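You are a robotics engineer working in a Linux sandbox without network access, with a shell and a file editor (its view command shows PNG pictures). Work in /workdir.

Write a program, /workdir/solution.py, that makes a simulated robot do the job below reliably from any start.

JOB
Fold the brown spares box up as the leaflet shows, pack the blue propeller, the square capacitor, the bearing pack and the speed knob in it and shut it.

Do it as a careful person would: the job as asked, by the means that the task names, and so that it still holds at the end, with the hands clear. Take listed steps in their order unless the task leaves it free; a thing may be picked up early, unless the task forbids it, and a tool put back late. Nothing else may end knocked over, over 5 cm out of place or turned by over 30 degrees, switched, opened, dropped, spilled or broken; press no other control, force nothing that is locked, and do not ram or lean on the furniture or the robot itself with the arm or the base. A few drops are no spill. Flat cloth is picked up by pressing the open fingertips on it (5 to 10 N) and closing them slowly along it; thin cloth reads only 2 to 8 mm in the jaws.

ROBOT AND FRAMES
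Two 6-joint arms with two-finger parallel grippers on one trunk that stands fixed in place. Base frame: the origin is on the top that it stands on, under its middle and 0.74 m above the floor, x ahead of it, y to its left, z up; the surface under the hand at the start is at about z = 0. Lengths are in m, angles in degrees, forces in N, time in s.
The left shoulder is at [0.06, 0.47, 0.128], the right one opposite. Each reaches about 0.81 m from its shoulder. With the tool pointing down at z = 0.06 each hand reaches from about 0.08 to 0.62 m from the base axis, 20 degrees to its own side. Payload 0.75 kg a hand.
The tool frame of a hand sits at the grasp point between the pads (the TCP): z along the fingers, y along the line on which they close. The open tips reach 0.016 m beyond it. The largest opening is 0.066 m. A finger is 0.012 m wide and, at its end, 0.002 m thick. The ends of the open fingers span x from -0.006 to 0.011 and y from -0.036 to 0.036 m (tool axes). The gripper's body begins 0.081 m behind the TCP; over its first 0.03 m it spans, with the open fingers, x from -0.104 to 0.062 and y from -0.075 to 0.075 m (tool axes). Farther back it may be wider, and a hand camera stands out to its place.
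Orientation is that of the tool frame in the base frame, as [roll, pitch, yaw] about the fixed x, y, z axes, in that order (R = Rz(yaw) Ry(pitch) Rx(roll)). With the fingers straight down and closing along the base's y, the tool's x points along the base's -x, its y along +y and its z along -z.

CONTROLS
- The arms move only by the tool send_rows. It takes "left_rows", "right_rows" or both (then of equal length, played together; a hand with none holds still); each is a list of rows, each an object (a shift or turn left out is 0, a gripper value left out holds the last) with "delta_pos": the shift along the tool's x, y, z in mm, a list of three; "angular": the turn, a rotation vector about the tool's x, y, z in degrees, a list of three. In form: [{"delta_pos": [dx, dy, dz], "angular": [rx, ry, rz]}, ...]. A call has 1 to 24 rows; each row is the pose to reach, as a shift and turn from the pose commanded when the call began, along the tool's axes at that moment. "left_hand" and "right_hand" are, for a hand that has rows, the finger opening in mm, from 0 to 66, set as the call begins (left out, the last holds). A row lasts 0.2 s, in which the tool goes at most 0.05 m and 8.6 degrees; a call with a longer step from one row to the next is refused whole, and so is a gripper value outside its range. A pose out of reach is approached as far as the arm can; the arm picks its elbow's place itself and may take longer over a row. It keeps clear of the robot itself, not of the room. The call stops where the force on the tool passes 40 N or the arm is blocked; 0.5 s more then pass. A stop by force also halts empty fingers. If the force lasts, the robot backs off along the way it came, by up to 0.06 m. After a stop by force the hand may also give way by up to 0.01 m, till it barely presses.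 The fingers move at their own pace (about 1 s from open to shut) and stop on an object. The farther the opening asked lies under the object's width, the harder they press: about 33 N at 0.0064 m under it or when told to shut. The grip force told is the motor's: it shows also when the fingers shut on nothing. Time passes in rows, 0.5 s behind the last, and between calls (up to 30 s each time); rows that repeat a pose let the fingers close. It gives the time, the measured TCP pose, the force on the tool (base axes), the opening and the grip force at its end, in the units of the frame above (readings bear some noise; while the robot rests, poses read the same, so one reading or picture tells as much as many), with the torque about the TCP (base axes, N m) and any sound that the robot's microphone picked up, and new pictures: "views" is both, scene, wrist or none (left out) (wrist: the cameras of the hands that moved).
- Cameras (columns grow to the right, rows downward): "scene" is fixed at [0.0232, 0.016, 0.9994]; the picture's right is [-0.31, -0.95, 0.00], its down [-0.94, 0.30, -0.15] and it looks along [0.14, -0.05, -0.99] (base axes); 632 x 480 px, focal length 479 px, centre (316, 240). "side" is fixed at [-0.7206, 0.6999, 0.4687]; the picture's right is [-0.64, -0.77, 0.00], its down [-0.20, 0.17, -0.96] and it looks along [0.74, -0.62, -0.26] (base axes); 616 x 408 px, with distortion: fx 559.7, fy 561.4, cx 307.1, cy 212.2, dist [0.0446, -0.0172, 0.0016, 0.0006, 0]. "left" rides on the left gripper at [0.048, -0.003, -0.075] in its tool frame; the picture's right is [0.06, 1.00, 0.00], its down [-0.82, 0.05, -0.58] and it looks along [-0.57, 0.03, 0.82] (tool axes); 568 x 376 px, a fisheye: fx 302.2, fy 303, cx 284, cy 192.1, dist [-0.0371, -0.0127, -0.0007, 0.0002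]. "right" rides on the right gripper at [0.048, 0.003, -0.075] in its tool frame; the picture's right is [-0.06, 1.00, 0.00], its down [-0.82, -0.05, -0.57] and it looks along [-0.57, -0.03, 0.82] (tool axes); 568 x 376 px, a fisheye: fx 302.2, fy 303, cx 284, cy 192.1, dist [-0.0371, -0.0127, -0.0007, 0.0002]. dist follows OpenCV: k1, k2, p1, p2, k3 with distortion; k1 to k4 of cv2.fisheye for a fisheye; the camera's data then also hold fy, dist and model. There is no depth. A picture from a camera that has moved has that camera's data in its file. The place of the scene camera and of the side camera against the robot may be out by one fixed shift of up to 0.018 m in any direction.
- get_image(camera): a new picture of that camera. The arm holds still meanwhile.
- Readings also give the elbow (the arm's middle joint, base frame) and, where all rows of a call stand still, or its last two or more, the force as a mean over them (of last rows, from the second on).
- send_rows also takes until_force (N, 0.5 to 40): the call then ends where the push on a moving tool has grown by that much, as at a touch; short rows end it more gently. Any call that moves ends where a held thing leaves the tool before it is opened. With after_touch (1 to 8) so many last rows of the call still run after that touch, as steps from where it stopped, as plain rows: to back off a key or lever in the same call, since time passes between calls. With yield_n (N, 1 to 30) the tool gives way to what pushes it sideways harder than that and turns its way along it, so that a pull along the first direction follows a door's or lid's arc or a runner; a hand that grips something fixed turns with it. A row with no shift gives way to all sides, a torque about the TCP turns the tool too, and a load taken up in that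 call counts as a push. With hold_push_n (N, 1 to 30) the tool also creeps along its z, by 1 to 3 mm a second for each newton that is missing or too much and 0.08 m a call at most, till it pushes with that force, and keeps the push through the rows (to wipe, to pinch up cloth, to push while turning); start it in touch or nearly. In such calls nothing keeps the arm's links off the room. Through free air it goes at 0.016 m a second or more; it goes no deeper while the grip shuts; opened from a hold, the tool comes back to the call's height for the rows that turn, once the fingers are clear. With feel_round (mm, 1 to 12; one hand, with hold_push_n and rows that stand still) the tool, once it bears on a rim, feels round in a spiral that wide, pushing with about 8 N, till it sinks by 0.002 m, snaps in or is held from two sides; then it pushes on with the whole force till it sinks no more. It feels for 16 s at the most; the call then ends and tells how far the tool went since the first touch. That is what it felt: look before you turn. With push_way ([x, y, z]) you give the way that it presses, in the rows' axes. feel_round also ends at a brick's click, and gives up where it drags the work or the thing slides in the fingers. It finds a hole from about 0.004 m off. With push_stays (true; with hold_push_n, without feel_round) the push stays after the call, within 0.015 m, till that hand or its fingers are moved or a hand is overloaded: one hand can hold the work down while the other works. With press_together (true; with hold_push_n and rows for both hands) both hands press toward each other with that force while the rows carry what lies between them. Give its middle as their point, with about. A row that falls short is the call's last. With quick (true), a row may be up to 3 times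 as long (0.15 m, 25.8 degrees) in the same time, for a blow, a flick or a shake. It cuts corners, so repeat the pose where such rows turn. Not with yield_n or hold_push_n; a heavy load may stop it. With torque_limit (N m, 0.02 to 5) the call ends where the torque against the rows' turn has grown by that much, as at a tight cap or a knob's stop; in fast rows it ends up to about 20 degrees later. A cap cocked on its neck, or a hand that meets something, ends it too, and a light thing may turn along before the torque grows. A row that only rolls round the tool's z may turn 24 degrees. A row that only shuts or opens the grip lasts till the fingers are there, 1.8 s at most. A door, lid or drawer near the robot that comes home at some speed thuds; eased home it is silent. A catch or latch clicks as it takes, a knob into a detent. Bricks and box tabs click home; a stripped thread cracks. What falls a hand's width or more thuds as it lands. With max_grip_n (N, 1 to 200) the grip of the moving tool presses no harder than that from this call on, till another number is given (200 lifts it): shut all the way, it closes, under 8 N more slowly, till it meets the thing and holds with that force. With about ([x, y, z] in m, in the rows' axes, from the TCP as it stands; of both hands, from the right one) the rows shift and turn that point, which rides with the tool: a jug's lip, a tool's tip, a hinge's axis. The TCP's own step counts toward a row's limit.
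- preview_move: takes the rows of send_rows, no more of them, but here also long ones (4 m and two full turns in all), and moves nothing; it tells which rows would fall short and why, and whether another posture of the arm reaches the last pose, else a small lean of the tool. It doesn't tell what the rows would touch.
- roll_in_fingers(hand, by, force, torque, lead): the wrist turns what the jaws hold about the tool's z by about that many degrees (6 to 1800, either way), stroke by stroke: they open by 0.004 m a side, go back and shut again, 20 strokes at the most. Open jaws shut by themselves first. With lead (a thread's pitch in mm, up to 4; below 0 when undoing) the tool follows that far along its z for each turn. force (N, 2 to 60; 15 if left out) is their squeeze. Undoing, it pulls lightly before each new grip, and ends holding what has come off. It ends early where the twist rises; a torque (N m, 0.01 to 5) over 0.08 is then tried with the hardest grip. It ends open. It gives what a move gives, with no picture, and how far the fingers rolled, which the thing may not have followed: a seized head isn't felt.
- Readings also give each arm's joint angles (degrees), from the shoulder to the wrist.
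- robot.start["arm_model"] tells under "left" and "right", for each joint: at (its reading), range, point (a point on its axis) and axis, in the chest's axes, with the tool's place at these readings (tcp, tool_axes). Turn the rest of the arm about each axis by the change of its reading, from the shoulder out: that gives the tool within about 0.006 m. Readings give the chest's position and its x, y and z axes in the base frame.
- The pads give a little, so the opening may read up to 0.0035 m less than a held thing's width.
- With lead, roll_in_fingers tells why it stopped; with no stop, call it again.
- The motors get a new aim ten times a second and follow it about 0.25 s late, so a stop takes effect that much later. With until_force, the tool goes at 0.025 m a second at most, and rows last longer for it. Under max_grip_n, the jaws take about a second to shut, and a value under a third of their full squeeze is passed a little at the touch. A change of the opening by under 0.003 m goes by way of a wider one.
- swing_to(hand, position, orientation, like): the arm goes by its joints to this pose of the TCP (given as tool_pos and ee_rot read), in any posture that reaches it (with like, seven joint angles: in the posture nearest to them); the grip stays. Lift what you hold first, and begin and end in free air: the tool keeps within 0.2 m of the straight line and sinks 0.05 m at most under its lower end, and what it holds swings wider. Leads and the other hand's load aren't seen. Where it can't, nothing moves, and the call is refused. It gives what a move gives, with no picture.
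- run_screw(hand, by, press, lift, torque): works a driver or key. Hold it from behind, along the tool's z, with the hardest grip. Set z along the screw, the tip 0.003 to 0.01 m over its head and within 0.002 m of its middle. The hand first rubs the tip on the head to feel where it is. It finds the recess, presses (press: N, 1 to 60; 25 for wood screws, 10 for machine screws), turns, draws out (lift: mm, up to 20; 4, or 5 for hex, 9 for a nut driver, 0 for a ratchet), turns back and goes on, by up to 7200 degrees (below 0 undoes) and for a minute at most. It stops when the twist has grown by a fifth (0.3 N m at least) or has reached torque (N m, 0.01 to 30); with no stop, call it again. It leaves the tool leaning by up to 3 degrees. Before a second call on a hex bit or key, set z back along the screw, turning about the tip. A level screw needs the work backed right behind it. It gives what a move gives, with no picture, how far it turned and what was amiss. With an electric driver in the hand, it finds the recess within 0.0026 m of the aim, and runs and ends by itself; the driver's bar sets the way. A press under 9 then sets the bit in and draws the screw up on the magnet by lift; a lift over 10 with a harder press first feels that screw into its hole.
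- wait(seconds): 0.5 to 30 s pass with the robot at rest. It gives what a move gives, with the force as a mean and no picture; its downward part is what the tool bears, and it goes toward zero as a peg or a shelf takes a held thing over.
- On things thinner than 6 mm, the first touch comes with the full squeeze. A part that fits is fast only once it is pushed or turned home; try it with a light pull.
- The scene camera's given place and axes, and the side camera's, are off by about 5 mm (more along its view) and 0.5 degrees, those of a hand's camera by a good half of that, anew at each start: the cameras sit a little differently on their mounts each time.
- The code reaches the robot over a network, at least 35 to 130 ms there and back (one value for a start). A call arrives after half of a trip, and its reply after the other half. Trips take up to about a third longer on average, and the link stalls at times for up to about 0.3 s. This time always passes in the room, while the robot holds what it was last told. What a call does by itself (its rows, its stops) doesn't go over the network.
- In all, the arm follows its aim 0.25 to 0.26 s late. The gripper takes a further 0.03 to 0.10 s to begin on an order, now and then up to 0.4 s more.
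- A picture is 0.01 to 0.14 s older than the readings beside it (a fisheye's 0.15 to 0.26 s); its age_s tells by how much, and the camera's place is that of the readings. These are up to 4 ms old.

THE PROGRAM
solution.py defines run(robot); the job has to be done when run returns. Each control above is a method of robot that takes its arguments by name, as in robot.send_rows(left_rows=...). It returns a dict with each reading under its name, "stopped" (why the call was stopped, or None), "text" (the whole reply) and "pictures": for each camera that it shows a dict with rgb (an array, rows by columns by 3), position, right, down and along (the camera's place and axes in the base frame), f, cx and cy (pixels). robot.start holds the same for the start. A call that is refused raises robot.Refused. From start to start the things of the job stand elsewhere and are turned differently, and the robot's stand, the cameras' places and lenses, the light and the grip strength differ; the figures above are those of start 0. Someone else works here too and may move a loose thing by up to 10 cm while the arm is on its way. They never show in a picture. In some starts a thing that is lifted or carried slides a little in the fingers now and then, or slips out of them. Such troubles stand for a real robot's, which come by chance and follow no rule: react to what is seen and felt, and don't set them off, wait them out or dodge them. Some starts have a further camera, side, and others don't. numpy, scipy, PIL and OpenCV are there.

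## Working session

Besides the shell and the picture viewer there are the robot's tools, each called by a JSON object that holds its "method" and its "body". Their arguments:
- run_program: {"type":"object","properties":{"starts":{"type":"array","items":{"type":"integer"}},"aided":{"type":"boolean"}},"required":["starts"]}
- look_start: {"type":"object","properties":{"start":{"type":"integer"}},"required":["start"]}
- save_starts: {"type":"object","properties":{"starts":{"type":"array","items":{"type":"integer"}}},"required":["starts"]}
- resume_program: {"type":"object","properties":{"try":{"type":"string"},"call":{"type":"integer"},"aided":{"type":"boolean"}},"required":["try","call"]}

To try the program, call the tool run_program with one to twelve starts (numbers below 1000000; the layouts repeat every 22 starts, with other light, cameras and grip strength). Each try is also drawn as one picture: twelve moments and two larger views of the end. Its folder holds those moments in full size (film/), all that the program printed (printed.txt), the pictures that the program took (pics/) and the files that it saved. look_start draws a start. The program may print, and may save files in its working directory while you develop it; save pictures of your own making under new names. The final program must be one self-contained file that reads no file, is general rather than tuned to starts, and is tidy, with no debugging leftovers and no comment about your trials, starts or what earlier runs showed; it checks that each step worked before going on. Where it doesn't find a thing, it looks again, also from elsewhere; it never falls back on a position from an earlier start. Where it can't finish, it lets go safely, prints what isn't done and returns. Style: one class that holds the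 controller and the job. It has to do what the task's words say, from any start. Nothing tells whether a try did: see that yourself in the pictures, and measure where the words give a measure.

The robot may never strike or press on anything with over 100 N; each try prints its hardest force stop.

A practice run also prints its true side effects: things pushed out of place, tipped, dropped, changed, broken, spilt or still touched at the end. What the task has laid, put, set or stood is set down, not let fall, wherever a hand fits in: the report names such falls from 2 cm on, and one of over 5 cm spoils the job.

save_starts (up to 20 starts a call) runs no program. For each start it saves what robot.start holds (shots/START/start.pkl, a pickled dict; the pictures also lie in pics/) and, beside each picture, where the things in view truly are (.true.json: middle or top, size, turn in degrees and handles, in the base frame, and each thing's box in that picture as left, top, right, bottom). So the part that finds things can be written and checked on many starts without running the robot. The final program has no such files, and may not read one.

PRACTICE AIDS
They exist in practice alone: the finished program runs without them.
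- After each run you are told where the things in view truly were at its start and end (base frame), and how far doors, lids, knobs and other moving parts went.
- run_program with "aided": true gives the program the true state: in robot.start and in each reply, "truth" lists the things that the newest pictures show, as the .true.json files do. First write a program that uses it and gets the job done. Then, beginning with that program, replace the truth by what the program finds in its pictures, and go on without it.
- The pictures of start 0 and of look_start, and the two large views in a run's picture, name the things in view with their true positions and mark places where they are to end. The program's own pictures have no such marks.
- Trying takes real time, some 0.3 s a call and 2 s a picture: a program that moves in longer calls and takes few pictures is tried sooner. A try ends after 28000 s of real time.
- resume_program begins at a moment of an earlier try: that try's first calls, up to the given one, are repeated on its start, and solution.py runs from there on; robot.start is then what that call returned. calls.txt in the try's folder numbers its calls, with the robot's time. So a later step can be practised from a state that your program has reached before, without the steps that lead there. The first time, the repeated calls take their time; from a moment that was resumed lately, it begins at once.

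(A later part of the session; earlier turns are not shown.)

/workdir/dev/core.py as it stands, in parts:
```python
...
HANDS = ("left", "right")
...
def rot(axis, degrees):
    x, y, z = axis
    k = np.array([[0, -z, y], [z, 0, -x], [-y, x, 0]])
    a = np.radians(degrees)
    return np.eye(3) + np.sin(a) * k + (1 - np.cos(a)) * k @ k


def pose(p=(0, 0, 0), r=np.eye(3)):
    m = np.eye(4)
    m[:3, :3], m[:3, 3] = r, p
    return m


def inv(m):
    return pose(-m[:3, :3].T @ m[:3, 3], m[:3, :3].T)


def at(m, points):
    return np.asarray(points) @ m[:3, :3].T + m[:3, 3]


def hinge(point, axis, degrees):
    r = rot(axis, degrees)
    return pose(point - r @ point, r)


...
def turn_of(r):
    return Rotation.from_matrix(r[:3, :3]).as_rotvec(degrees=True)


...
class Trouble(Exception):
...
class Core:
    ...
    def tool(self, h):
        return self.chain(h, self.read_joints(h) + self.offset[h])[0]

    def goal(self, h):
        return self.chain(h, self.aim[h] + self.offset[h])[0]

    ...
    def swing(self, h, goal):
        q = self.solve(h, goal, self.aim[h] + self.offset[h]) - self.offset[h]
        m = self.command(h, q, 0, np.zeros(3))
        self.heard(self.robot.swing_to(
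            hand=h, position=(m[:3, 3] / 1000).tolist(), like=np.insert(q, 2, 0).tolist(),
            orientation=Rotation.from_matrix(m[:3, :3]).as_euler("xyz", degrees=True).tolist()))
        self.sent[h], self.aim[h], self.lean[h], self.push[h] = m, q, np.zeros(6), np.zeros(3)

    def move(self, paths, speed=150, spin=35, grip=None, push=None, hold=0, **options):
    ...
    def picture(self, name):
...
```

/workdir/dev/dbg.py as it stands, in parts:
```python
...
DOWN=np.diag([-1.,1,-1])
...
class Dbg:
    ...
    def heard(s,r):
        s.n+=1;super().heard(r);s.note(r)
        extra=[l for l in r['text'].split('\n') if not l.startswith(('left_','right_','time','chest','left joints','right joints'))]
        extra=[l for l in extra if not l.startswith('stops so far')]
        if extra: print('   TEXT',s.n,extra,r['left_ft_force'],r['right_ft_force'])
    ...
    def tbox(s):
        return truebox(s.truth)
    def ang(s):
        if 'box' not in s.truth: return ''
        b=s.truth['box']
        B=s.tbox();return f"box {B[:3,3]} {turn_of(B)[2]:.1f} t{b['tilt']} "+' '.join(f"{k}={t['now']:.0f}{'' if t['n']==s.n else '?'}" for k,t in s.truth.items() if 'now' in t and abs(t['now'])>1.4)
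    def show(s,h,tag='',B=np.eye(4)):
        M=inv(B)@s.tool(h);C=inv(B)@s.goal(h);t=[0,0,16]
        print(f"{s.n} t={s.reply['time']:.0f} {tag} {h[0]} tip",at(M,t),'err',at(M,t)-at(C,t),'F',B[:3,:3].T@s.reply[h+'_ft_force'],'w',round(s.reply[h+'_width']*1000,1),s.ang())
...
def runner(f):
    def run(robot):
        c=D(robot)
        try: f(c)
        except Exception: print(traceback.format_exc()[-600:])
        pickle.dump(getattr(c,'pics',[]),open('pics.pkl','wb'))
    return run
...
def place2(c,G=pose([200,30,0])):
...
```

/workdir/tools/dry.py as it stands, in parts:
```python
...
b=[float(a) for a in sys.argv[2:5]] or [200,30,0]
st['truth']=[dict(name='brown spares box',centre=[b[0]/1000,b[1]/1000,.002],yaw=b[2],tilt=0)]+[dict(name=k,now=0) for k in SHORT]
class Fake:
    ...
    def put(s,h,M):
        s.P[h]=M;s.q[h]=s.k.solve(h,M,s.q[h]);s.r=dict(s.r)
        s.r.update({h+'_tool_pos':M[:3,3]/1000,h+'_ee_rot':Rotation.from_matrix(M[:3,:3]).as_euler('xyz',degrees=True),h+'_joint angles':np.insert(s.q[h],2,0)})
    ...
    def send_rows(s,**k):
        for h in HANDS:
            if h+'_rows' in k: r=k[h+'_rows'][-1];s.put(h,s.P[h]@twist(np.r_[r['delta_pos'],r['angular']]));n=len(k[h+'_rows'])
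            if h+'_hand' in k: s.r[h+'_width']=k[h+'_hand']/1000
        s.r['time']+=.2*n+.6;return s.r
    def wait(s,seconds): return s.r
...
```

```bash
cd /workdir
mkdir -p dev/st
cat > dev/job.py <<'E'
from core import *
TIP = np.array([3.3, 0, 16.6])

def hand(p, yaw=90, lean=0, finger=0):
    r = rot(X, lean) @ rot(Z, yaw) @ np.diag([-1., 1, -1])
    return pose(p - r @ (TIP + finger * Y), r)

def arc(point, axis, start, end, m):
    steps = np.linspace(start, end, int(np.ceil(abs(end - start) / 6)) + 1)[1:]
    return [hinge(np.array(point, float), axis, a) @ m for a in steps]

class Job(Core):
    front, back = 'right', 'left'
    def go(s, h, path=(), grip=None, push=None, **k):
        s.move({h: [s.box @ m for m in np.reshape(path, (-1, 4, 4))]}, grip=None if grip is None else {h: grip},
               push=None if push is None else {h: s.box[:3, :3] @ push}, **k)
    def here(s, h): return inv(s.box) @ s.goal(h)
    def rise(s, h, z=70, **k):
        m = s.here(h); s.go(h, pose([0, 0, max(0, z - at(m, TIP)[2])]) @ m, push=np.zeros(3), **k)
    def press(s, h, x, y, force):
        yaw, lean = (90, 35) if h == s.front else (-90, -35)
        s.go(h, hand([x, y, 70], yaw, lean), grip=0)
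        s.go(h, hand([x, y, 5], yaw, lean), speed=70); s.go(h, push=-force * Z)
    def side(s, d):
        F, H = s.front, s.back; crease = ([d * 86.5, 0, 1.5], -d * Y)
        s.press(H, d * 20, 72, 12); s.look('held')
        g = lambda x, y, z, yaw=90 + 5 * d: hand([d * x, y, z], yaw)
        s.go(F, g(114, -144, 70), grip=44)
        s.go(F, [g(114, -144, 10), g(114, -144, .5)], speed=50)
        s.go(F, g(109, -143, .5), speed=15, push=[-d * 1.5, 0, 0])
        s.go(F, g(110, -131, .5), speed=15, push=[0, 1, 0]); s.log('fwd')
        s.go(F, grip=0, hold=4); s.log('shut')
        if s.reply[F + '_width'] < .01: raise Trouble('missed')
        m = g(108.8, -131.5, 0)
        s.go(F, arc(*crease, 0, 55, m) + arc(*crease, 55, 28, m), push=[0, 0, 0])
        s.go(F, grip=42, hold=2); s.go(F, s.here(F) @ pose([0, 0, -40])); s.look('25')
        s.go(F, [g(108, -110, 50, 90), g(108, -66, 45, 90), g(108, -66, 4, 90)], grip=56); s.log('over')
        m = g(107, -66, 4, 90)
        s.go(F, m, grip=36, hold=3); s.log('fork')
        s.go(F, arc(*crease, 0, 54, m), push=-3 * Z); s.log('lever')
        s.go(F, arc(*crease, 54, 24, m), push=0 * Z); s.log('back')
        s.go(F, g(100, -66, 5, 90), grip=56, hold=2); s.look('free')
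        m = g(86.5, -66, 10, 90)
        s.go(F, m, speed=15, grip=0, hold=2); s.log('clamp')
        s.go(F, arc(*crease, 0, 32, m)); s.log('bend')
        s.go(F, arc(*crease, 32, -5, m)); s.go(F, grip=30, hold=2); s.rise(F); s.rise(H); s.look('done')
    def far(s): s.side(1)
    def near(s): s.side(-1)
    def ears(s, h, e):
        for d in (1, -1):
            crease = ([d * 89, e * 75.7, 0], d * e * Z)
            pts = [m[:3, 3] for m in arc(*crease, -35, 112, pose([d * 89, e * (75.7 + 40), 30]))]
            g = lambda p: hand(p, -90 * e, -15 * e)
            s.go(h, g(pts[0] + 40 * Z), grip=0); s.go(h, g(pts[0]))
            s.go(h, [g(p) for p in pts[1::2] + pts[-1:]], speed=60); s.log('ear', h)
            s.go(h, [g(pts[-4]), g(pts[-10])]); s.rise(h); s.look('free')
    def fears(s):
        s.press(s.back, 0, 50, 12); s.ears(s.front, -1); s.rise(s.back)
    def flift(s):
        F = s.front; s.go(F, hand([0, -190, 70], 0, 0, -31), grip=66)
        s.press(s.back, 0, -10, 20); s.look('held')
        for lean in (0, 10):
            g = lambda a, r: hand(np.array([0, -79.2, 0]) + rot(X, -a) @ [0, -r, 0], 0, lean + .6 * a, -31)
            s.go(F, g(10, 112)); s.go(F, g(0, 106), speed=40, push=-2 * Z)
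            s.go(F, g(0, 100), speed=20, push=[0, 6, -2], hold=1); s.log('scoop')
            s.go(F, [g(a, 100) for a in range(4, 24, 4)], speed=60, push=[0, 6, -2]); s.log('20')
            if s.truth['FW']['now'] > 4: break
        s.go(F, [g(a, 98) for a in range(24, 50, 4)], speed=60, push=[0, 5, -1]); s.log('48')
        s.go(F, [g(35, 100), g(20, 108), g(20, 120)], push=0 * Z); s.look('free')
E
cat > dev/stage.py <<'E'
from dbg import *
import job,os
from job import *
class J(D,Job):
    def log(s,t,h=None):
        h=h or s.front;s.picture('scene');s.picture(h);s.show(h,t,s.box)
    def look(s,t=''):
        s.picture('scene');B=s.tbox();s.box=pose(B[:3,3]*[1,1,0],rot(Z,turn_of(B)[2]));print(s.n,t,s.ang())
    def prep(c):
        c.swing(R,pose([300,-300,200],DOWN));p=np.array(c.truth['blue propeller']['centre'])*1000;c.box=np.eye(4)
        c.go(R,[hand(p+50*Z,40),hand(p-3*Z,40)],grip=40);c.go(R,grip=0,hold=5);c.show(R,'prop');c.go(R,[hand(p+20*Z,40),hand([330,-400,30],40),hand([330,-400,9],40)]);c.go(R,grip=40,hold=3);c.rise(R)
        place2(c,pose([190,-25,0]));c.look()
def stages(*names,after=None):
    def run(robot):
        c=J(robot)
        if after: c.__dict__.update(pickle.load(open(f'/workdir/dev/st/{after}.pkl','rb')))
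        if hasattr(robot,'put'):
            for h in HANDS: robot.q[h]=c.aim[h];robot.put(h,c.sent[h])
        try:
            for n in names:
                getattr(c,n)();print('== DONE',n,'at call',c.n)
                if not hasattr(robot,'put'): pickle.dump({k:v for k,v in c.__dict__.items() if k not in('robot','pics','reply')},open(f'/workdir/dev/st/{n}.pkl','wb'))
        except Exception: print(traceback.format_exc()[-700:])
        pickle.dump(getattr(c,'pics',[]),open('pics.pkl','wb'))
    return run
E
cat > tools/s <<'E'
#!/bin/bash
echo "import sys;sys.path.insert(0,'/workdir/dev')
from stage import *
run=stages($1)" > /workdir/solution.py; python3 /workdir/tools/dry.py 2 190 -25 0
E
chmod +x tools/s; sed -i "s/+\[dict(name=k,now=0) for k in SHORT\]/+[dict(name=k,now=0) for k in SHORT]+[dict(name='blue propeller',centre=[.12,-.2,.01])]/; s/s.r\[h+'_width'\]=k\[h+'_hand'\]\/1000/s.r[h+'_width']=.037/" tools/dry.py
tools/s "'prep','far','near','fears','flift'"
```

```text
dry ok
```

{"method": "run_program", "body": {"starts": [2], "aided": true}}

```text
start 2: the program crashed; ended at 0 s after 0 calls; force stops 0; side effects: none; picture: runs/021_start2/film.png
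truly, at the start (base frame, m): brown spares box middle [0.233, -0.007, 0.002], turned -15.0 degrees; blue propeller middle [0.119, -0.202, 0.011], turned 91.0 degrees; brown spares box inside top [0.233, -0.006, 0.003], turned -15.0 degrees; square capacitor middle [0.235, -0.353, 0.009], turned -11.0 degrees; bearing pack middle [0.166, -0.294, 0.009], turned 126.0 degrees; speed knob middle [0.279, -0.294, 0.009], turned 113.0 degrees; brown spares box lid flap middle [0.307, 0.278, 0.002], turned to 0.0 degrees (shut 90.0, open 0.0); brown spares box inner wall middle [0.193, -0.16, 0.002], turned to -0.0 degrees (shut 90.0, open 0.0); brown spares box right front ear middle [0.313, -0.137, 0.002], turned to -0.0 degrees (shut 90.0, open 0.0); brown spares box wall top middle [0.2, -0.134, 0.002], turned to -0.0 degrees (shut 90.0, open 0.0); brown spares box front wall middle [0.206, -0.107, 0.002], turned to -0.0 degrees (shut 90.0, open 0.0); brown spares box lid middle [0.283, 0.188, 0.002], turned to -0.0 degrees (shut 90.0, open 0.0); brown spares box right lid wing middle [0.381, 0.165, 0.002], turned to 0.0 degrees (shut 90.0, open 0.0); brown spares box left lid wing middle [0.187, 0.216, 0.002], turned to 0.0 degrees (shut 90.0, open 0.0)
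truly, at the end (base frame, m): brown spares box middle [0.233, -0.007, 0.002], turned -15.0 degrees; blue propeller middle [0.119, -0.202, 0.011], turned 91.0 degrees; brown spares box inside top [0.233, -0.006, 0.003], turned -15.0 degrees; square capacitor middle [0.235, -0.353, 0.009], turned -11.0 degrees; bearing pack middle [0.166, -0.294, 0.009], turned 126.0 degrees; speed knob middle [0.279, -0.294, 0.009], turned 113.0 degrees; brown spares box lid flap middle [0.307, 0.278, 0.002], turned to 0.0 degrees (shut 90.0, open 0.0); brown spares box inner wall middle [0.193, -0.16, 0.002], turned to -0.0 degrees (shut 90.0, open 0.0); brown spares box right front ear middle [0.313, -0.137, 0.002], turned to -0.0 degrees (shut 90.0, open 0.0); brown spares box wall top middle [0.2, -0.134, 0.002], turned to -0.0 degrees (shut 90.0, open 0.0); brown spares box front wall middle [0.206, -0.107, 0.002], turned to -0.0 degrees (shut 90.0, open 0.0); brown spares box lid middle [0.283, 0.188, 0.002], turned to -0.0 degrees (shut 90.0, open 0.0); brown spares box right lid wing middle [0.381, 0.165, 0.002], turned to 0.0 degrees (shut 90.0, open 0.0); brown spares box left lid wing middle [0.187, 0.216, 0.002], turned to 0.0 degrees (shut 90.0, open 0.0)
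truly, parts that move: brown spares box lid flap turns from 90 (shut) to 0 (open) degrees: 0 at the start, 0 to 0 on the way, 0 at the end; brown spares box inner wall turns from 90 (shut) to 0 (open) degrees: -0 at the start, -0 to -0 on the way, -0 at the end; brown spares box right front ear turns from 90 (shut) to 0 (open) degrees: -0 at the start, -0 to -0 on the way, -0 at the end; brown spares box wall top turns from 90 (shut) to 0 (open) degrees: -0 at the start, -0 to -0 on the way, -0 at the end; brown spares box front wall turns from 90 (shut) to 0 (open) degrees: -0 at the start, -0 to -0 on the way, -0 at the end; brown spares box lid turns from 90 (shut) to 0 (open) degrees: -0 at the start, -0 to -0 on the way, -0 at the end; brown spares box right lid wing turns from 90 (shut) to 0 (open) degrees: 0 at the start, 0 to 0 on the way, 0 at the end; brown spares box left lid wing turns from 90 (shut) to 0 (open) degrees: 0 at the start, 0 to 0 on the way, 0 at the end
Traceback (most recent call last):
  File "/workdir/dev/stage.py", line 18, in run
    for h in HANDS: robot.q[h]=c.aim[h];robot.put(h,c.sent[h])
                    ~~~~~~~^^^
TypeError: 'function' object does not support item assignment
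```

```bash
cd /workdir && tools/o | cut -c1-200
```

```text
== 021_start2
02:51:17
```

```bash
cd /workdir && sed -i "s/hasattr(robot,'put')/type(robot).__name__=='Fake'/" dev/stage.py && tools/s "'prep','far','near','fears','flift'"
```

```text
dry ok
```

{"method": "run_program", "body": {"starts": [2], "aided": true}}

```text
start 2: the program ran to its end; ended at 142 s after 122 calls; force stops 1, the hardest at 50 N; side effects: spares box is still touched; spares box left front ear is still touched; picture: runs/022_start2/film.png
truly, at the start (base frame, m): brown spares box middle [0.233, -0.007, 0.002], turned -15.0 degrees; blue propeller middle [0.119, -0.202, 0.011], turned 91.0 degrees; brown spares box inside top [0.233, -0.006, 0.003], turned -15.0 degrees; square capacitor middle [0.235, -0.353, 0.009], turned -11.0 degrees; bearing pack middle [0.166, -0.294, 0.009], turned 126.0 degrees; speed knob middle [0.279, -0.294, 0.009], turned 113.0 degrees; brown spares box lid flap middle [0.307, 0.278, 0.002], turned to 0.0 degrees (shut 90.0, open 0.0); brown spares box inner wall middle [0.193, -0.16, 0.002], turned to -0.0 degrees (shut 90.0, open 0.0); brown spares box right front ear middle [0.313, -0.137, 0.002], turned to -0.0 degrees (shut 90.0, open 0.0); brown spares box wall top middle [0.2, -0.134, 0.002], turned to -0.0 degrees (shut 90.0, open 0.0); brown spares box front wall middle [0.206, -0.107, 0.002], turned to -0.0 degrees (shut 90.0, open 0.0); brown spares box lid middle [0.283, 0.188, 0.002], turned to -0.0 degrees (shut 90.0, open 0.0); brown spares box right lid wing middle [0.381, 0.165, 0.002], turned to 0.0 degrees (shut 90.0, open 0.0); brown spares box left lid wing middle [0.187, 0.216, 0.002], turned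 to 0.0 degrees (shut 90.0, open 0.0)
truly, at the end (base frame, m): brown spares box middle [0.193, -0.02, 0.002], turned -1.0 degrees; blue propeller middle [0.329, -0.391, 0.015], turned 89.0 degrees; brown spares box inside top [0.193, -0.019, 0.003], turned -1.0 degrees; square capacitor middle [0.298, -0.423, 0.009], turned -16.0 degrees; bearing pack middle [0.169, -0.297, 0.009], turned 127.0 degrees; speed knob middle [0.279, -0.294, 0.009], turned 113.0 degrees; brown spares box left front ear middle [0.094, -0.123, 0.023], turned to 1.3 degrees (shut 90.0, open 0.0); brown spares box back wall middle [0.195, 0.083, 0.002], turned to 0.1 degrees (shut 90.0, open 0.0); brown spares box left back ear middle [0.098, 0.084, 0.023], turned to 1.0 degrees (shut 90.0, open 0.0); brown spares box right back ear middle [0.298, 0.08, 0.019], turned to 0.0 degrees (shut 90.0, open 0.0); brown spares box left side middle [0.095, -0.018, 0.023], turned to 61.8 degrees (shut 90.0, open 0.0); brown spares box right side middle [0.296, -0.022, 0.019], turned to 47.5 degrees (shut 90.0, open 0.0); brown spares box front wall middle [0.191, -0.124, 0.002], turned to 0.2 degrees (shut 90.0, open 0.0); brown spares box wall top middle [0.191, -0.151, 0.002], turned to 0.0 degrees (shut 90.0, open 0.0); brown spares box inner wall middle [0.19, -0.178, 0.002], turned to 0.2 degrees (shut 90.0, open 0.0); brown spares box lid middle [0.197, 0.181, 0.002], turned to -0.1 degrees (shut 90.0, open 0.0)
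truly, parts that move: brown spares box lid flap turns from 90 (shut) to 0 (open) degrees: 0 at the start, 0 to 0.4 on the way, 0.4 at the end; brown spares box inner wall turns from 90 (shut) to 0 (open) degrees: -0 at the start, -0 to 0.3 on the way, 0.2 at the end; brown spares box right front ear turns from 90 (shut) to 0 (open) degrees: -0 at the start, -4.3 to -0 on the way, -1.5 at the end; brown spares box wall top turns from 90 (shut) to 0 (open) degrees: -0 at the start, -0.1 to 0.5 on the way, 0 at the end; brown spares box front wall turns from 90 (shut) to 0 (open) degrees: -0 at the start, -2.1 to 0.2 on the way, 0.2 at the end; brown spares box lid turns from 90 (shut) to 0 (open) degrees: -0 at the start, -0.3 to -0 on the way, -0.1 at the end; brown spares box right lid wing turns from 90 (shut) to 0 (open) degrees: 0 at the start, 0 to 0.5 on the way, 0.5 at the end; brown spares box left lid wing turns from 90 (shut) to 0 (open) degrees: 0 at the start, 0 to 0.2 on the way, 0.2 at the end
```

```bash
cd /workdir && tools/o | cut -c1-200
```

```text
== 022_start2
3 t=6 prop r tip [ 118.  -197.8   13.5] err [-3.5  2.1  4.9] F [-0.8 -3.1 18.3] w 24.9 box [232.7  -7.2   0. ] -14.6 t0 
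12 t=26 d l tip [  2.6 178.    3.7] err [0.9 0.9 0.7] F [ 6.6 -3.1  7.3] w 0.0 box [195.9 -22.6   0. ] -5.4 t0 
12 t=26 d r tip [ -1.4 -58.2   3.4] err [-3.  -1.   0.4] F [3.7 5.3 7.6] w 0.0 box [195.9 -22.6   0. ] -5.4 t0 
15 t=28 up l tip [  1.4 177.9  29.1] err [-0.3  0.8 -0.9] F [ 0.   0.6 -2.6] w 0.0 box [195.5 -22.6   0. ] -5.3 t0 
19 t=34 d l tip [  3.1 178.4   3.9] err [1.4 1.3 0.9] F [ 6.6 -2.8  7.5] w 0.0 box [191.2 -25.9   0. ] -2.3 t0 
19 t=34 d r tip [ -1.1 -57.8   3.5] err [-2.8 -0.7  0.5] F [-0.9  5.8  8.4] w 0.0 box [191.2 -25.9   0. ] -2.3 t0 
22 t=36 up l tip [  0.7 178.   28.8] err [-0.9  0.9 -1.2] F [ 0.3  0.5 -2.7] w 0.0 box [191.2 -25.8   0. ] -2.2 t0 
24  box [191.2 -25.7   0. ] -2.2 t0 
== DONE prep at call 24
28 held box [191.2 -25.9   0. ] -2.2 t0 
34 t=50 fwd r tip [ 109.4 -129.     1.1] err [-0.3 -1.3  0. ] F [-3.1 -6.9  1.6] w 44.2 box [191.2 -25.9   0. ] -2.1 t0 
37 t=52 shut r tip [ 109.5 -129.2    0.6] err [-0.2 -1.5 -0.5] F [-3.3 -7.   1.3] w 38.2 box [191.5 -25.7   0. ] -1.9 t0 
41 25 box [191.5 -25.8   0. ] -1.9 t0 RS=22
44 t=61 over r tip [106.8 -62.8   4. ] err [-1.2 -0.1 -0.6] F [-0.1 -0.   1.7] w 56.3 box [191.5 -25.8   0. ] -1.9 t0 RS=22
47 t=63 fork r tip [109.1 -63.    5. ] err [ 2.1 -0.3  0.4] F [2.6 1.  3.5] w 38.5 box [191.  -25.7   0. ] -2.1 t0 RS=25
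50 t=66 lever r tip [ 96.7 -62.2  23. ] err [0.6 0.5 3.1] F [0.2 1.7 8.6] w 37.8 box [191.  -25.7  -1. ] -2.1 t0 RS=79
53 t=68 back r tip [106.  -62.4  15.8] err [2.  0.3 3.2] F [ 0.4 -2.1 -0.3] w 36.7 box [191.  -25.7   0. ] -2.1 t0 RS=50
55 free box [191.  -25.7   0. ] -2.1 t0 RS=38
58 t=72 clamp r tip [ 88.8 -62.   18.2] err [2.3 0.7 7.6] F [2.4 4.  6.4] w 1.9 box [191.8 -25.8  -1. ] -1.7 t0 RS=89
61 t=74 bend r tip [ 79.7 -61.5  15.9] err [-1.9  1.2  6.6] F [-3.9 -2.9 14.2] w 1.9 box [191.8 -25.7  -1. ] -1.6 t0 RS=121
66 done box [191.2 -23.    0. ] -1.3 t0 RS=62
== DONE far at call 66
70 held box [191.3 -23.    0. ] -1.3 t0 RS=62
76 t=92 fwd r tip [-109.3 -126.5    1.1] err [0.4 1.2 0. ] F [ 0.9 -4.3  1. ] w 43.9 box [191.2 -23.    0. ] -1.3 t0 RS=62
79 t=95 shut r tip [-110.4 -126.4    1.2] err [-0.7  1.4  0.1] F [ 1.  -2.5  1.9] w 37.2 box [190.9 -23.1   0. ] -1.5 t0 RS=62
83 25 box [190.9 -23.1   0. ] -1.6 t0 RS=62 LS=22
86 t=104 over r tip [-108.4  -63.3    4.4] err [-0.4 -0.6 -0.2] F [0.4 0.3 2.2] w 56.4 box [190.9 -23.1   0. ] -1.6 t0 RS=62 LS=22
89 t=106 fork r tip [-108.6  -64.4    4.1] err [-1.6 -1.7 -0.5] F [-1.4 -2.6  8.3] w 40.4 box [191.2 -23.1  -1. ] -1.4 t0 RS=62 LS=23
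92 t=109 lever r tip [-96.9 -64.5  21.9] err [-0.9 -1.8  2. ] F [-2.9 -7.6  9.4] w 39.1 box [191.3 -23.1  -1. ] -1.4 t0 RS=62 LS=78
95 t=111 back r tip [-105.5  -63.7   15.1] err [-1.5 -1.   2.4] F [0.6 2.2 1.7] w 37.8 box [191.1 -23.1  -1. ] -1.4 t0 RS=62 LS=50
97 free box [191.2 -23.1   0. ] -1.4 t0 RS=62 LS=38
100 t=116 clamp r tip [-86.9 -61.6  15.4] err [-0.4  1.1  4.8] F [-1.3 -3.3 -1.7] w 1.9 box [191.3 -23.    0. ] -1.4 t0 RS=62 LS=88
103 t=118 bend r tip [-79.9 -61.7  12.4] err [1.8 1.  3.2] F [-0.7 -2.6  7. ] w 1.9 box [191.3 -23.   -1. ] -1.4 t0 RS=62 LS=121
108 done box [190.6 -20.3   0. ] -1.2 t0 RS=62 LS=62
== DONE near at call 108
116 t=135 ear r tip [ 52.3 -58.5  30.7] err [ 0.4 -0.8 -0.7] F [-1.6 -4.9  0.3] w 0.0 box [191.5 -21.3  -1. ] -1.2 t0 RFE=-2 RS=48 LS=62
119 free box [191.5 -21.3  -1. ] -1.2 t0 RFE=-2 RS=48 LS=62
   TEXT 122 ['stopped in row 7 (right hand): the force on the tool passed its limit at 50 N (the readings are from after the stop); the commanded pose is now the measured one'] [0.4, 3.5, 4.3] [0.2, 1
e "/workdir/dev/job.py", line 15, in go
    s.move({h: [s.box @ m for m in np.reshape(path, (-1, 4, 4))]}, grip=None if grip is None else {h: grip},
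    ~~~~~~^^^^^^^^^^^^^^^^^^^^^^^^^^^^^^^^^^^^^^^^^^^^^^^^^^^^^^^^^^^^^^^^^^^^^^^^^^^^^^^^^^^^^^^^^^^^^^^^^^
           push=None if push is None else {h: s.box[:3, :3] @ push}, **k)
           ^^^^^^^^^^^^^^^^^^^^^^^^^^^^^^^^^^^^^^^^^^^^^^^^^^^^^^^^^^^^^^
  File "/workdir/dev/core.py", line 204, in move
    raise Trouble(self.reply["stopped"] or "a pose was out of reach")
core.Trouble: stopped in row 7 (right hand): the force on the tool passed its limit at 50 N (the readings are from after the stop); the commanded pose is now the measured one

02:55:12
```

```bash
cd /workdir
cat >> dev/job.py <<'E'
    def torque(s):
        F = s.front; d = 1; crease = ([d * 86.5, 0, 1.5], -d * Y); s.press(s.back, 20, 72, 12); s.look()
        s.go(F, [hand([98, -66, 70]), hand([98, -66, 10])], grip=60, speed=80)
        m = hand([86.5, -66, 10]); s.go(F, m, speed=15, grip=0, hold=2); a0 = 0
        for a in (-28, -14, 0, 15, 30, 45, 30, 15, 0, -15):
            s.go(F, arc(*crease, a0, a, m)); a0 = a; print(90 + a, s.reply[F + '_ft_torque'], s.reply[F + '_ft_force'], s.reply[F + '_gripper_force'])
        s.go(F, grip=50, hold=3); s.rise(F); s.rise(s.back); s.look()
    def over(s):
        F, H = s.front, s.back
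        s.go(F, hand([0, -150, 70], 90, 25), grip=0)
        s.press(H, 0, 25, 20)
        for d in (1, -1):
            s.look()
            g = lambda a, r=40: hand(at(hinge(np.array([d * 86.5, 0, 1.5]), -d * Y, a), [d * (86.5 + r), -25, -2]), 90, 25)
            s.go(F, pose([0, 0, 50]) @ g(30, 50)); s.go(F, g(30, 50), speed=60)
            for a in (70, 90, 110, 130, 150, 160, 168):
                s.go(F, [g(a - 8), g(a)], speed=50); s.log(f'{a}')
            s.go(F, [g(150), g(130), g(110, 44), g(90, 55)], speed=60); s.rise(F); s.look('free')
        s.rise(H)
E
tools/s "'torque','over','fears','flift',after='near'"
```

```text
dry ok
```

{"method": "resume_program", "body": {"try": "022_start2", "call": 108, "aided": true}}

```text
start 2: the program ran to its end; ended at 179 s after 54 calls; force stops 0; side effects: spares box is still touched; picture: runs/023_start2/film.png
truly, at the start (base frame, m): brown spares box middle [0.233, -0.007, 0.002], turned -15.0 degrees; blue propeller middle [0.119, -0.202, 0.011], turned 91.0 degrees; brown spares box inside top [0.233, -0.006, 0.003], turned -15.0 degrees; square capacitor middle [0.235, -0.353, 0.009], turned -11.0 degrees; bearing pack middle [0.166, -0.294, 0.009], turned 126.0 degrees; speed knob middle [0.279, -0.294, 0.009], turned 113.0 degrees; brown spares box lid flap middle [0.307, 0.278, 0.002], turned to 0.0 degrees (shut 90.0, open 0.0); brown spares box inner wall middle [0.193, -0.16, 0.002], turned to -0.0 degrees (shut 90.0, open 0.0); brown spares box right front ear middle [0.313, -0.137, 0.002], turned to -0.0 degrees (shut 90.0, open 0.0); brown spares box wall top middle [0.2, -0.134, 0.002], turned to -0.0 degrees (shut 90.0, open 0.0); brown spares box front wall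 middle [0.206, -0.107, 0.002], turned to -0.0 degrees (shut 90.0, open 0.0); brown spares box lid middle [0.283, 0.188, 0.002], turned to -0.0 degrees (shut 90.0, open 0.0); brown spares box right lid wing middle [0.381, 0.165, 0.002], turned to 0.0 degrees (shut 90.0, open 0.0); brown spares box left lid wing middle [0.187, 0.216, 0.002], turned to 0.0 degrees (shut 90.0, open 0.0)
truly, at the end (base frame, m): brown spares box middle [0.19, -0.02, 0.001], turned -1.0 degrees; blue propeller middle [0.329, -0.391, 0.015], turned 89.0 degrees; brown spares box inside top [0.19, -0.018, 0.003], turned -1.0 degrees; square capacitor middle [0.298, -0.423, 0.009], turned -16.0 degrees; bearing pack middle [0.169, -0.297, 0.009], turned 127.0 degrees; speed knob middle [0.279, -0.294, 0.009], turned 113.0 degrees; brown spares box left side middle [0.092, -0.018, 0.023], turned to 61.4 degrees (shut 90.0, open 0.0); brown spares box back wall middle [0.192, 0.084, 0.002], turned to 0.2 degrees (shut 90.0, open 0.0); brown spares box left front ear middle [0.091, -0.123, 0.023], turned to 1.0 degrees (shut 90.0, open 0.0); brown spares box right side middle [0.281, -0.021, 0.025], turned to 79.7 degrees (shut 90.0, open 0.0); brown spares box right back ear middle [0.283, 0.082, 0.025], turned to -1.1 degrees (shut 90.0, open 0.0); brown spares box left back ear middle [0.094, 0.085, 0.023], turned to 0.9 degrees (shut 90.0, open 0.0); brown spares box front wall middle [0.189, -0.123, 0.002], turned to 0.1 degrees (shut 90.0, open 0.0); brown spares box wall top middle [0.188, -0.15, 0.002], turned to 0.0 degrees (shut 90.0, open 0.0); brown spares box lid middle [0.193, 0.182, 0.002], turned to -0.1 degrees (shut 90.0, open 0.0); brown spares box right front ear middle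 [0.28, -0.126, 0.025], turned to -1.1 degrees (shut 90.0, open 0.0)
truly, parts that move: brown spares box lid flap turns from 90 (shut) to 0 (open) degrees: 0 at the start, 0 to 0.4 on the way, 0.4 at the end; brown spares box inner wall turns from 90 (shut) to 0 (open) degrees: -0 at the start, -0 to 0.3 on the way, 0.2 at the end; brown spares box right front ear turns from 90 (shut) to 0 (open) degrees: -0 at the start, -11.5 to -0 on the way, -1.1 at the end; brown spares box wall top turns from 90 (shut) to 0 (open) degrees: -0 at the start, -0.1 to 0.5 on the way, 0 at the end; brown spares box front wall turns from 90 (shut) to 0 (open) degrees: -0 at the start, -2.1 to 0.2 on the way, 0.1 at the end; brown spares box lid turns from 90 (shut) to 0 (open) degrees: -0 at the start, -0.3 to -0 on the way, -0.1 at the end; brown spares box right lid wing turns from 90 (shut) to 0 (open) degrees: 0 at the start, 0 to 0.5 on the way, 0.4 at the end; brown spares box left lid wing turns from 90 (shut) to 0 (open) degrees: 0 at the start, 0 to 0.2 on the way, 0.2 at the end
```

```bash
cd /workdir && tools/o | cut -c1-200
```

```text
== 023_start2
112  box [191.1 -21.6   0. ] -1.2 t0 RS=62 LS=62
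62 [-0.03, -0.06, -0.17] [-4.8, -5.0, 1.9] 28.1
76 [-0.38, 0.12, 0.0] [5.0, 5.5, 0.1] 27.8
90 [0.15, 0.15, -0.04] [3.0, 3.9, 0.1] 27.9
105 [0.19, 0.11, -0.07] [2.5, 3.6, 1.0] 28.3
120 [0.06, 0.15, -0.05] [0.5, 1.0, 3.0] 27.9
135 [-0.17, 0.16, -0.21] [2.2, 3.7, 2.5] 27.8
120 [0.13, 0.02, 0.0] [-0.6, -1.1, -0.3] 28.0
105 [0.34, 0.04, -0.01] [-2.9, -5.2, 2.4] 27.6
90 [0.24, -0.04, -0.08] [-3.2, -4.2, 0.8] 28.4
75 [-0.05, -0.06, -0.16] [-3.5, -4.0, 2.8] 28.9
128  box [190.1 -18.4   0. ] -0.9 t0 RS=69 LS=62
== DONE torque at call 128
133  box [190.5 -19.7  -1. ] -0.8 t0 RS=69 LS=62
138 t=163 70 r tip [106.3 -23.5  38.8] err [ 2.9 -1.2 -1. ] F [ 4.9  5.2 -1.4] w 0.0 box [190.6 -19.7  -1. ] -0.8 t0 RS=78 LS=62
141 t=164 90 r tip [ 93.8 -24.   42.6] err [ 3.8 -1.7 -0.9] F [ 5.5  4.9 -1.3] w 0.0 box [190.5 -19.8  -1. ] -0.9 t0 RS=92 LS=62
144 t=166 110 r tip [ 81.7 -24.3  41.9] err [ 5.6 -2.1 -0.3] F [ 5.1  5.5 -2.1] w 0.0 box [190.5 -19.8  -1. ] -0.9 t0 RS=106 LS=62
147 t=167 130 r tip [ 72.  -24.4  38.6] err [ 8.6 -2.1  2.3] F [ 6.1  3.7 -0.2] w 0.0 box [190.5 -19.8  -1. ] -0.9 t0 RS=119 LS=62
150 t=169 150 r tip [ 64.8 -22.7  31.4] err [11.2 -0.4  4.9] F [ 4.4 -1.   7. ] w 0.0 box [190.4 -19.7  -1. ] -0.9 t0 RFE=-4 RS=137 LS=61 RBE=-4
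153 t=170 160 r tip [ 65.8 -21.4  28. ] err [15.6  0.9  7.6] F [5.5 0.7 8.7] w 0.0 box [190.5 -19.6  -1. ] -0.9 t0 RFE=-8 RS=138 LS=61 RBE=-8
156 t=172 168 r tip [ 66.9 -19.9  26.1] err [18.8  2.4 10.9] F [ 5.9 -0.  11.4] w 0.0 box [190.4 -19.7  -1. ] -0.9 t0 RFE=-12 RS=140 LS=61 RBE=-11
159 free box [190.4 -19.6  -1. ] -0.9 t0 RS=80 LS=61
160  box [190.4 -19.6  -1. ] -0.9 t0 RS=80 LS=61
   TEXT 162 ["right hand out of reach, approached as far as the arm can: row 5 (row 5: the arm would meet the robot's body; short by 0.005 m and 0.0 degrees)"] [1.0, -2.0, 25.7] [0.9, 0.5, 1.7]
pose([0, 0, 50]) @ g(30, 50)); s.go(F, g(30, 50), speed=60)
                                           ~~~~^^^^^^^^^^^^^^^^^^^^^^^^
  File "/workdir/dev/job.py", line 15, in go
    s.move({h: [s.box @ m for m in np.reshape(path, (-1, 4, 4))]}, grip=None if grip is None else {h: grip},
    ~~~~~~^^^^^^^^^^^^^^^^^^^^^^^^^^^^^^^^^^^^^^^^^^^^^^^^^^^^^^^^^^^^^^^^^^^^^^^^^^^^^^^^^^^^^^^^^^^^^^^^^^
           push=None if push is None else {h: s.box[:3, :3] @ push}, **k)
           ^^^^^^^^^^^^^^^^^^^^^^^^^^^^^^^^^^^^^^^^^^^^^^^^^^^^^^^^^^^^^^
  File "/workdir/dev/core.py", line 204, in move
    raise Trouble(self.reply["stopped"] or "a pose was out of reach")
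core.Trouble: a pose was out of reach

02:59:49
```

```bash
cd /workdir
python3 - <<'E'
s=open('/workdir/dev/job.py').read()
a=s.index("        s.go(F, [g(108, -110, 50, 90)");b=s.index("    def far(s)")
s=s[:a]+'''        g = lambda a, r: hand(at(hinge(np.array(crease[0]), crease[1], a), [d * (86.5 + r), -62, 0]), 90, 10, -31 * d)
        way = lambda a: rot(crease[1], a) @ Z
        s.go(F, [pose([0, -40, 45]) @ g(8, 52), pose([0, 0, 45]) @ g(8, 52), g(8, 52)], grip=66, speed=80); s.log('over')
        s.go(F, [g(10, 44), g(30, 40), g(50, 38), g(70, 38)], speed=50, push=2 * way(70)); s.log('70')
        s.go(F, [g(90, 38), g(110, 38), g(125, 38), g(138, 38)], speed=50, push=4 * way(135), hold=2); s.log('138')
        if d > 0: s.heard(s.robot.wait(seconds=15)); s.log('held')
        s.go(F, [g(120, 38), g(100, 38), g(80, 40), g(60, 46)], speed=50, push=0 * Z)
        s.rise(F); s.rise(H); s.look('done')
'''+s[b:]
s=s[:s.index("    def torque(s)")]
s=s.replace("s.go(h, g(pts[0]))","s.go(h, g(pts[0]), speed=60)").replace("-35, 112, pose([d * 89, e * (75.7 + 40), 30])","-40, 150, pose([d * 91, e * (75.7 + 42), 33])").replace("crease = ([d * 89,","crease = ([d * 91,").replace("[g(pts[-4]), g(pts[-10])]","[g(pts[-4]), g(pts[-8]), g(pts[-12]), g(pts[-16])], speed=60")
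open('/workdir/dev/job.py','w').write(s)
E
tools/s "'far','near','fears','flift',after='prep'"
```

```text
dry ok
```

{"method": "resume_program", "body": {"try": "022_start2", "call": 24, "aided": true}}

```text
start 2: the program ran to its end; ended at 102 s after 46 calls; force stops 0; side effects: spares box is still touched; spares box left front ear is still touched; picture: runs/024_start2/film.png
truly, at the start (base frame, m): brown spares box middle [0.233, -0.007, 0.002], turned -15.0 degrees; blue propeller middle [0.119, -0.202, 0.011], turned 91.0 degrees; brown spares box inside top [0.233, -0.006, 0.003], turned -15.0 degrees; square capacitor middle [0.235, -0.353, 0.009], turned -11.0 degrees; bearing pack middle [0.166, -0.294, 0.009], turned 126.0 degrees; speed knob middle [0.279, -0.294, 0.009], turned 113.0 degrees; brown spares box lid flap middle [0.307, 0.278, 0.002], turned to 0.0 degrees (shut 90.0, open 0.0); brown spares box inner wall middle [0.193, -0.16, 0.002], turned to -0.0 degrees (shut 90.0, open 0.0); brown spares box right front ear middle [0.313, -0.137, 0.002], turned to -0.0 degrees (shut 90.0, open 0.0); brown spares box wall top middle [0.2, -0.134, 0.002], turned to -0.0 degrees (shut 90.0, open 0.0); brown spares box front wall middle [0.206, -0.107, 0.002], turned to -0.0 degrees (shut 90.0, open 0.0); brown spares box lid middle [0.283, 0.188, 0.002], turned to -0.0 degrees (shut 90.0, open 0.0); brown spares box right lid wing middle [0.381, 0.165, 0.002], turned to 0.0 degrees (shut 90.0, open 0.0); brown spares box left lid wing middle [0.187, 0.216, 0.002], turned to 0.0 degrees (shut 90.0, open 0.0)
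truly, at the end (base frame, m): brown spares box middle [0.19, -0.021, 0.001], turned -3.0 degrees; blue propeller middle [0.329, -0.391, 0.015], turned 89.0 degrees; brown spares box inside top [0.19, -0.02, 0.003], turned -3.0 degrees; square capacitor middle [0.298, -0.423, 0.009], turned -16.0 degrees; bearing pack middle [0.169, -0.297, 0.009], turned 127.0 degrees; speed knob middle [0.279, -0.294, 0.009], turned 113.0 degrees; brown spares box left front ear middle [0.074, -0.12, 0.002], turned to 0.2 degrees (shut 90.0, open 0.0); brown spares box back wall middle [0.196, 0.082, 0.002], turned to 0.3 degrees (shut 90.0, open 0.0); brown spares box left back ear middle [0.086, 0.087, 0.002], turned to 1.3 degrees (shut 90.0, open 0.0); brown spares box right back ear middle [0.289, 0.076, 0.025], turned to 0.2 degrees (shut 90.0, open 0.0); brown spares box left side middle [0.08, -0.015, 0.002], turned to 0.3 degrees (shut 90.0, open 0.0); brown spares box wall top middle [0.183, -0.152, 0.002], turned to 0.6 degrees (shut 90.0, open 0.0); brown spares box inner wall middle [0.181, -0.179, 0.002], turned to 0.4 degrees (shut 90.0, open 0.0); brown spares box lid middle [0.202, 0.179, 0.002], turned to -0.4 degrees (shut 90.0, open 0.0); brown spares box front wall middle [0.184, -0.125, 0.002], turned to -0.0 degrees (shut 90.0, open 0.0); brown spares box right side middle [0.283, -0.027, 0.025], turned to 75.3 degrees (shut 90.0, open 0.0)
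truly, parts that move: brown spares box lid flap turns from 90 (shut) to 0 (open) degrees: 0 at the start, 0 to 0.4 on the way, 0.4 at the end; brown spares box inner wall turns from 90 (shut) to 0 (open) degrees: -0 at the start, -0 to 0.4 on the way, 0.4 at the end; brown spares box right front ear turns from 90 (shut) to 0 (open) degrees: -0 at the start, -2.4 to -0 on the way, -0.7 at the end; brown spares box wall top turns from 90 (shut) to 0 (open) degrees: -0 at the start, -0.1 to 0.6 on the way, 0.6 at the end; brown spares box front wall turns from 90 (shut) to 0 (open) degrees: -0 at the start, -2.2 to 0.1 on the way, -0 at the end; brown spares box lid turns from 90 (shut) to 0 (open) degrees: -0 at the start, -0.4 to -0 on the way, -0.4 at the end; brown spares box right lid wing turns from 90 (shut) to 0 (open) degrees: 0 at the start, 0 to 0.5 on the way, 0.5 at the end; brown spares box left lid wing turns from 90 (shut) to 0 (open) degrees: 0 at the start, 0 to 0.2 on the way, 0.2 at the end
```

```bash
cd /workdir && tools/o | cut -c1-200
```

```text
== 024_start2
28 held box [191.1 -25.8   0. ] -2.2 t0 
34 t=50 fwd r tip [ 109.6 -129.2    1.1] err [-0.1 -1.5  0. ] F [-2.  -7.1  2.1] w 44.2 box [191.1 -25.7   0. ] -2.1 t0 
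37 t=52 shut r tip [ 109.7 -129.3    0.7] err [ 0.  -1.6 -0.4] F [-3.5 -8.5  1.9] w 38.2 box [191.4 -25.7   0. ] -1.9 t0 
41 25 box [191.4 -25.8   0. ] -1.9 t0 RS=22
44 t=62 over r tip [106.3 -59.1   7.3] err [-0.9 -0.2 -1.1] F [0.5 1.1 2. ] w 66.0 box [191.4 -25.8   0. ] -1.9 t0 RS=22
47 t=64 70 r tip [ 73.4 -59.9  37.5] err [ 3.5 -1.  -0.4] F [ 6.9  7.  -3.1] w 66.0 box [187.1 -25.8   4.2] -3.9 t3 RS=58 LBE=3 BW=3
50 t=67 138 r tip [ 30.1 -59.8  30.9] err [ 1.8 -0.9  1.7] F [3.4 0.8 5.7] w 66.0 box [186.  -25.7   0. ] -4.4 t0 RS=121
53 t=83 held r tip [ 26.3 -60.   29. ] err [-2.  -1.1 -0.2] F [ 2.1 -0.8  4.5] w 66.0 box [185.7 -25.4   0. ] -4.6 t0 RS=128
57 done box [185.  -23.1   0. ] -4.3 t0 RS=76
== DONE far at call 57
61 held box [185.4 -24.2   0. ] -4.2 t0 RS=76
67 t=99 fwd r tip [-108.9 -140.6    0.9] err [  0.8 -12.9  -0.2] F [  2.  -24.6  18.6] w 43.5 box [185.4 -24.1   0. ] -4.2 t0 RS=76
70 t=102 shut r tip [-115.9 -135.4    0.7] err [-6.2 -7.7 -0.4] F [ -3.6 -14.7  10.8] w 0.0 box [190.5 -21.4  -1. ] -3.3 t0 RS=75
Traceback (most recent call last):
  File "/workdir/dev/stage.py", line 21, in run
    getattr(c,n)();print('== DONE',n,'at call',c.n)
    ~~~~~~~~~~~~^^
  File "/workdir/dev/job.py", line 46, in near
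    def near(s): s.side(-1)
                 ~~~~~~^^^^
  File "/workdir/dev/job.py", line 33, in side
    if s.reply[F + '_width'] < .01: raise Trouble('missed')
                                    ^^^^^^^^^^^^^^^^^^^^^^^
core.Trouble: missed

03:03:11
```

```bash
cd /workdir
python3 - <<'E'
s=open('/workdir/dev/job.py').read()
a=s.index("        s.go(F, [g(114, -144, 10)");b=s.index("        s.go(F, grip=0, hold=4); s.log('shut')")
s=s[:a]+'''        z = s.feel(F, g(114, -144, 0))
        s.go(F, [g(114, -144, z + 1.3), g(109, -142, z + 1.3), g(109, -134, z + 1.3), g(109.5, -130.5, z)], speed=15, push=[-d, 0, 0]); s.log('fwd')
'''+s[b:]
s=s.replace("    def side(s, d):",'''    def feel(s, h, m):
        s.go(h, pose(8 * Z) @ m, speed=80); s.go(h, pose(-1.5 * Z) @ m, speed=20, hold=2)
        z = at(inv(s.box) @ s.tool(h) @ inv(m), at(m, TIP) * [1, 1, 0])[2]; print('table', z); return z
    def pause(s, t): s.heard(s.robot.wait(seconds=t))
    def side(s, d):''')
s=s.replace("s.go(F, grip=0, hold=4); s.log('shut')","s.go(F, grip=0, hold=4, push=0 * Z); s.log('shut')").replace("m = g(108.8, -131.5, 0)","m = g(109.5, -130.5, z)")
s=s.replace("if d > 0: s.heard(s.robot.wait(seconds=15)); s.log('held')","s.pause(8); s.log('held')").replace("g(138, 38)]","g(135, 38), g(146, 38)]").replace("s.press(H, d * 20, 72, 12)","s.press(H, d * 15, 25, 16)")
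s=s.replace("speed=60); s.log('ear', h)","speed=60); s.pause(6); s.log('ear', h)")
a=s.index("        for lean in (0, 10):")
s=s[:a]+'''        for lean, f in ((0, 5), (10, 7)):
            z = 0
            g = lambda a, r, dz=0: hand(np.array([0, -79.2, z + dz]) + rot(X, -a) @ [0, -r, 0], 0, lean + 2, -31)
            s.go(F, g(10, 112)); z = s.feel(F, g(0, 106)) + .8
            s.go(F, [g(0, 106), g(0, 100)], speed=15); s.go(F, g(0, 100, -.8), push=[0, f, 0], hold=1); s.log('scoop')
            s.go(F, [g(a, 100 - a / 20) for a in range(4, 28, 4)], speed=60); s.log('24')
            if s.truth['FW']['now'] > 4: break
        s.go(F, [g(a, 100 - a / 20) for a in range(28, 50, 4)], speed=60, push=[0, 3, -1]); s.log('48'); s.pause(4)
        s.go(F, [g(35, 100), g(20, 108), g(20, 120)], push=0 * Z); s.look('free')
'''
open('/workdir/dev/job.py','w').write(s)
E
tools/s "'far','near','fears','flift',after='prep'"
```

```text
dry ok
```

{"method": "resume_program", "body": {"try": "022_start2", "call": 24, "aided": true}}

```text
start 2: the program ran to its end; ended at 152 s after 81 calls; force stops 1, the hardest at 47 N; side effects: spares box is still touched; picture: runs/025_start2/film.png
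truly, at the start (base frame, m): brown spares box middle [0.233, -0.007, 0.002], turned -15.0 degrees; blue propeller middle [0.119, -0.202, 0.011], turned 91.0 degrees; brown spares box inside top [0.233, -0.006, 0.003], turned -15.0 degrees; square capacitor middle [0.235, -0.353, 0.009], turned -11.0 degrees; bearing pack middle [0.166, -0.294, 0.009], turned 126.0 degrees; speed knob middle [0.279, -0.294, 0.009], turned 113.0 degrees; brown spares box lid flap middle [0.307, 0.278, 0.002], turned to 0.0 degrees (shut 90.0, open 0.0); brown spares box inner wall middle [0.193, -0.16, 0.002], turned to -0.0 degrees (shut 90.0, open 0.0); brown spares box right front ear middle [0.313, -0.137, 0.002], turned to -0.0 degrees (shut 90.0, open 0.0); brown spares box wall top middle [0.2, -0.134, 0.002], turned to -0.0 degrees (shut 90.0, open 0.0); brown spares box front wall middle [0.206, -0.107, 0.002], turned to -0.0 degrees (shut 90.0, open 0.0); brown spares box lid middle [0.283, 0.188, 0.002], turned to -0.0 degrees (shut 90.0, open 0.0); brown spares box right lid wing middle [0.381, 0.165, 0.002], turned to 0.0 degrees (shut 90.0, open 0.0); brown spares box left lid wing middle [0.187, 0.216, 0.002], turned to 0.0 degrees (shut 90.0, open 0.0)
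truly, at the end (base frame, m): brown spares box middle [0.185, -0.015, 0.002], turned -3.0 degrees; blue propeller middle [0.329, -0.391, 0.015], turned 89.0 degrees; brown spares box inside top [0.185, -0.013, 0.003], turned -3.0 degrees; square capacitor middle [0.298, -0.423, 0.009], turned -16.0 degrees; bearing pack middle [0.169, -0.297, 0.009], turned 127.0 degrees; speed knob middle [0.279, -0.294, 0.009], turned 113.0 degrees; brown spares box left front ear middle [0.078, -0.114, 0.021], turned to -0.6 degrees (shut 90.0, open 0.0); brown spares box back wall middle [0.191, 0.088, 0.002], turned to 0.1 degrees (shut 90.0, open 0.0); brown spares box left back ear middle [0.091, 0.094, 0.021], turned to 0.2 degrees (shut 90.0, open 0.0); brown spares box right back ear middle [0.292, 0.082, 0.021], turned to 0.2 degrees (shut 90.0, open 0.0); brown spares box front wall middle [0.179, -0.118, 0.002], turned to 0.2 degrees (shut 90.0, open 0.0); brown spares box left side middle [0.085, -0.009, 0.021], turned to 54.1 degrees (shut 90.0, open 0.0); brown spares box wall top middle [0.178, -0.145, 0.002], turned to -0.0 degrees (shut 90.0, open 0.0); brown spares box right side middle [0.286, -0.021, 0.021], turned to 53.5 degrees (shut 90.0, open 0.0); brown spares box inner wall middle [0.176, -0.172, 0.002], turned to 0.0 degrees (shut 90.0, open 0.0); brown spares box lid middle [0.197, 0.186, 0.002], turned to -0.1 degrees (shut 90.0, open 0.0)
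truly, parts that move: brown spares box lid flap turns from 90 (shut) to 0 (open) degrees: 0 at the start, 0 to 0 on the way, 0 at the end; brown spares box inner wall turns from 90 (shut) to 0 (open) degrees: -0 at the start, -0 to 0.1 on the way, 0 at the end; brown spares box right front ear turns from 90 (shut) to 0 (open) degrees: -0 at the start, -1 to 144.9 on the way, 85.2 at the end; brown spares box wall top turns from 90 (shut) to 0 (open) degrees: -0 at the start, -0 to -0 on the way, -0 at the end; brown spares box front wall turns from 90 (shut) to 0 (open) degrees: -0 at the start, -0 to 0.5 on the way, 0.2 at the end; brown spares box lid turns from 90 (shut) to 0 (open) degrees: -0 at the start, -0.3 to -0 on the way, -0.1 at the end; brown spares box right lid wing turns from 90 (shut) to 0 (open) degrees: 0 at the start, 0 to 0.5 on the way, 0.5 at the end; brown spares box left lid wing turns from 90 (shut) to 0 (open) degrees: 0 at the start, 0 to 0 on the way, 0 at the end
```

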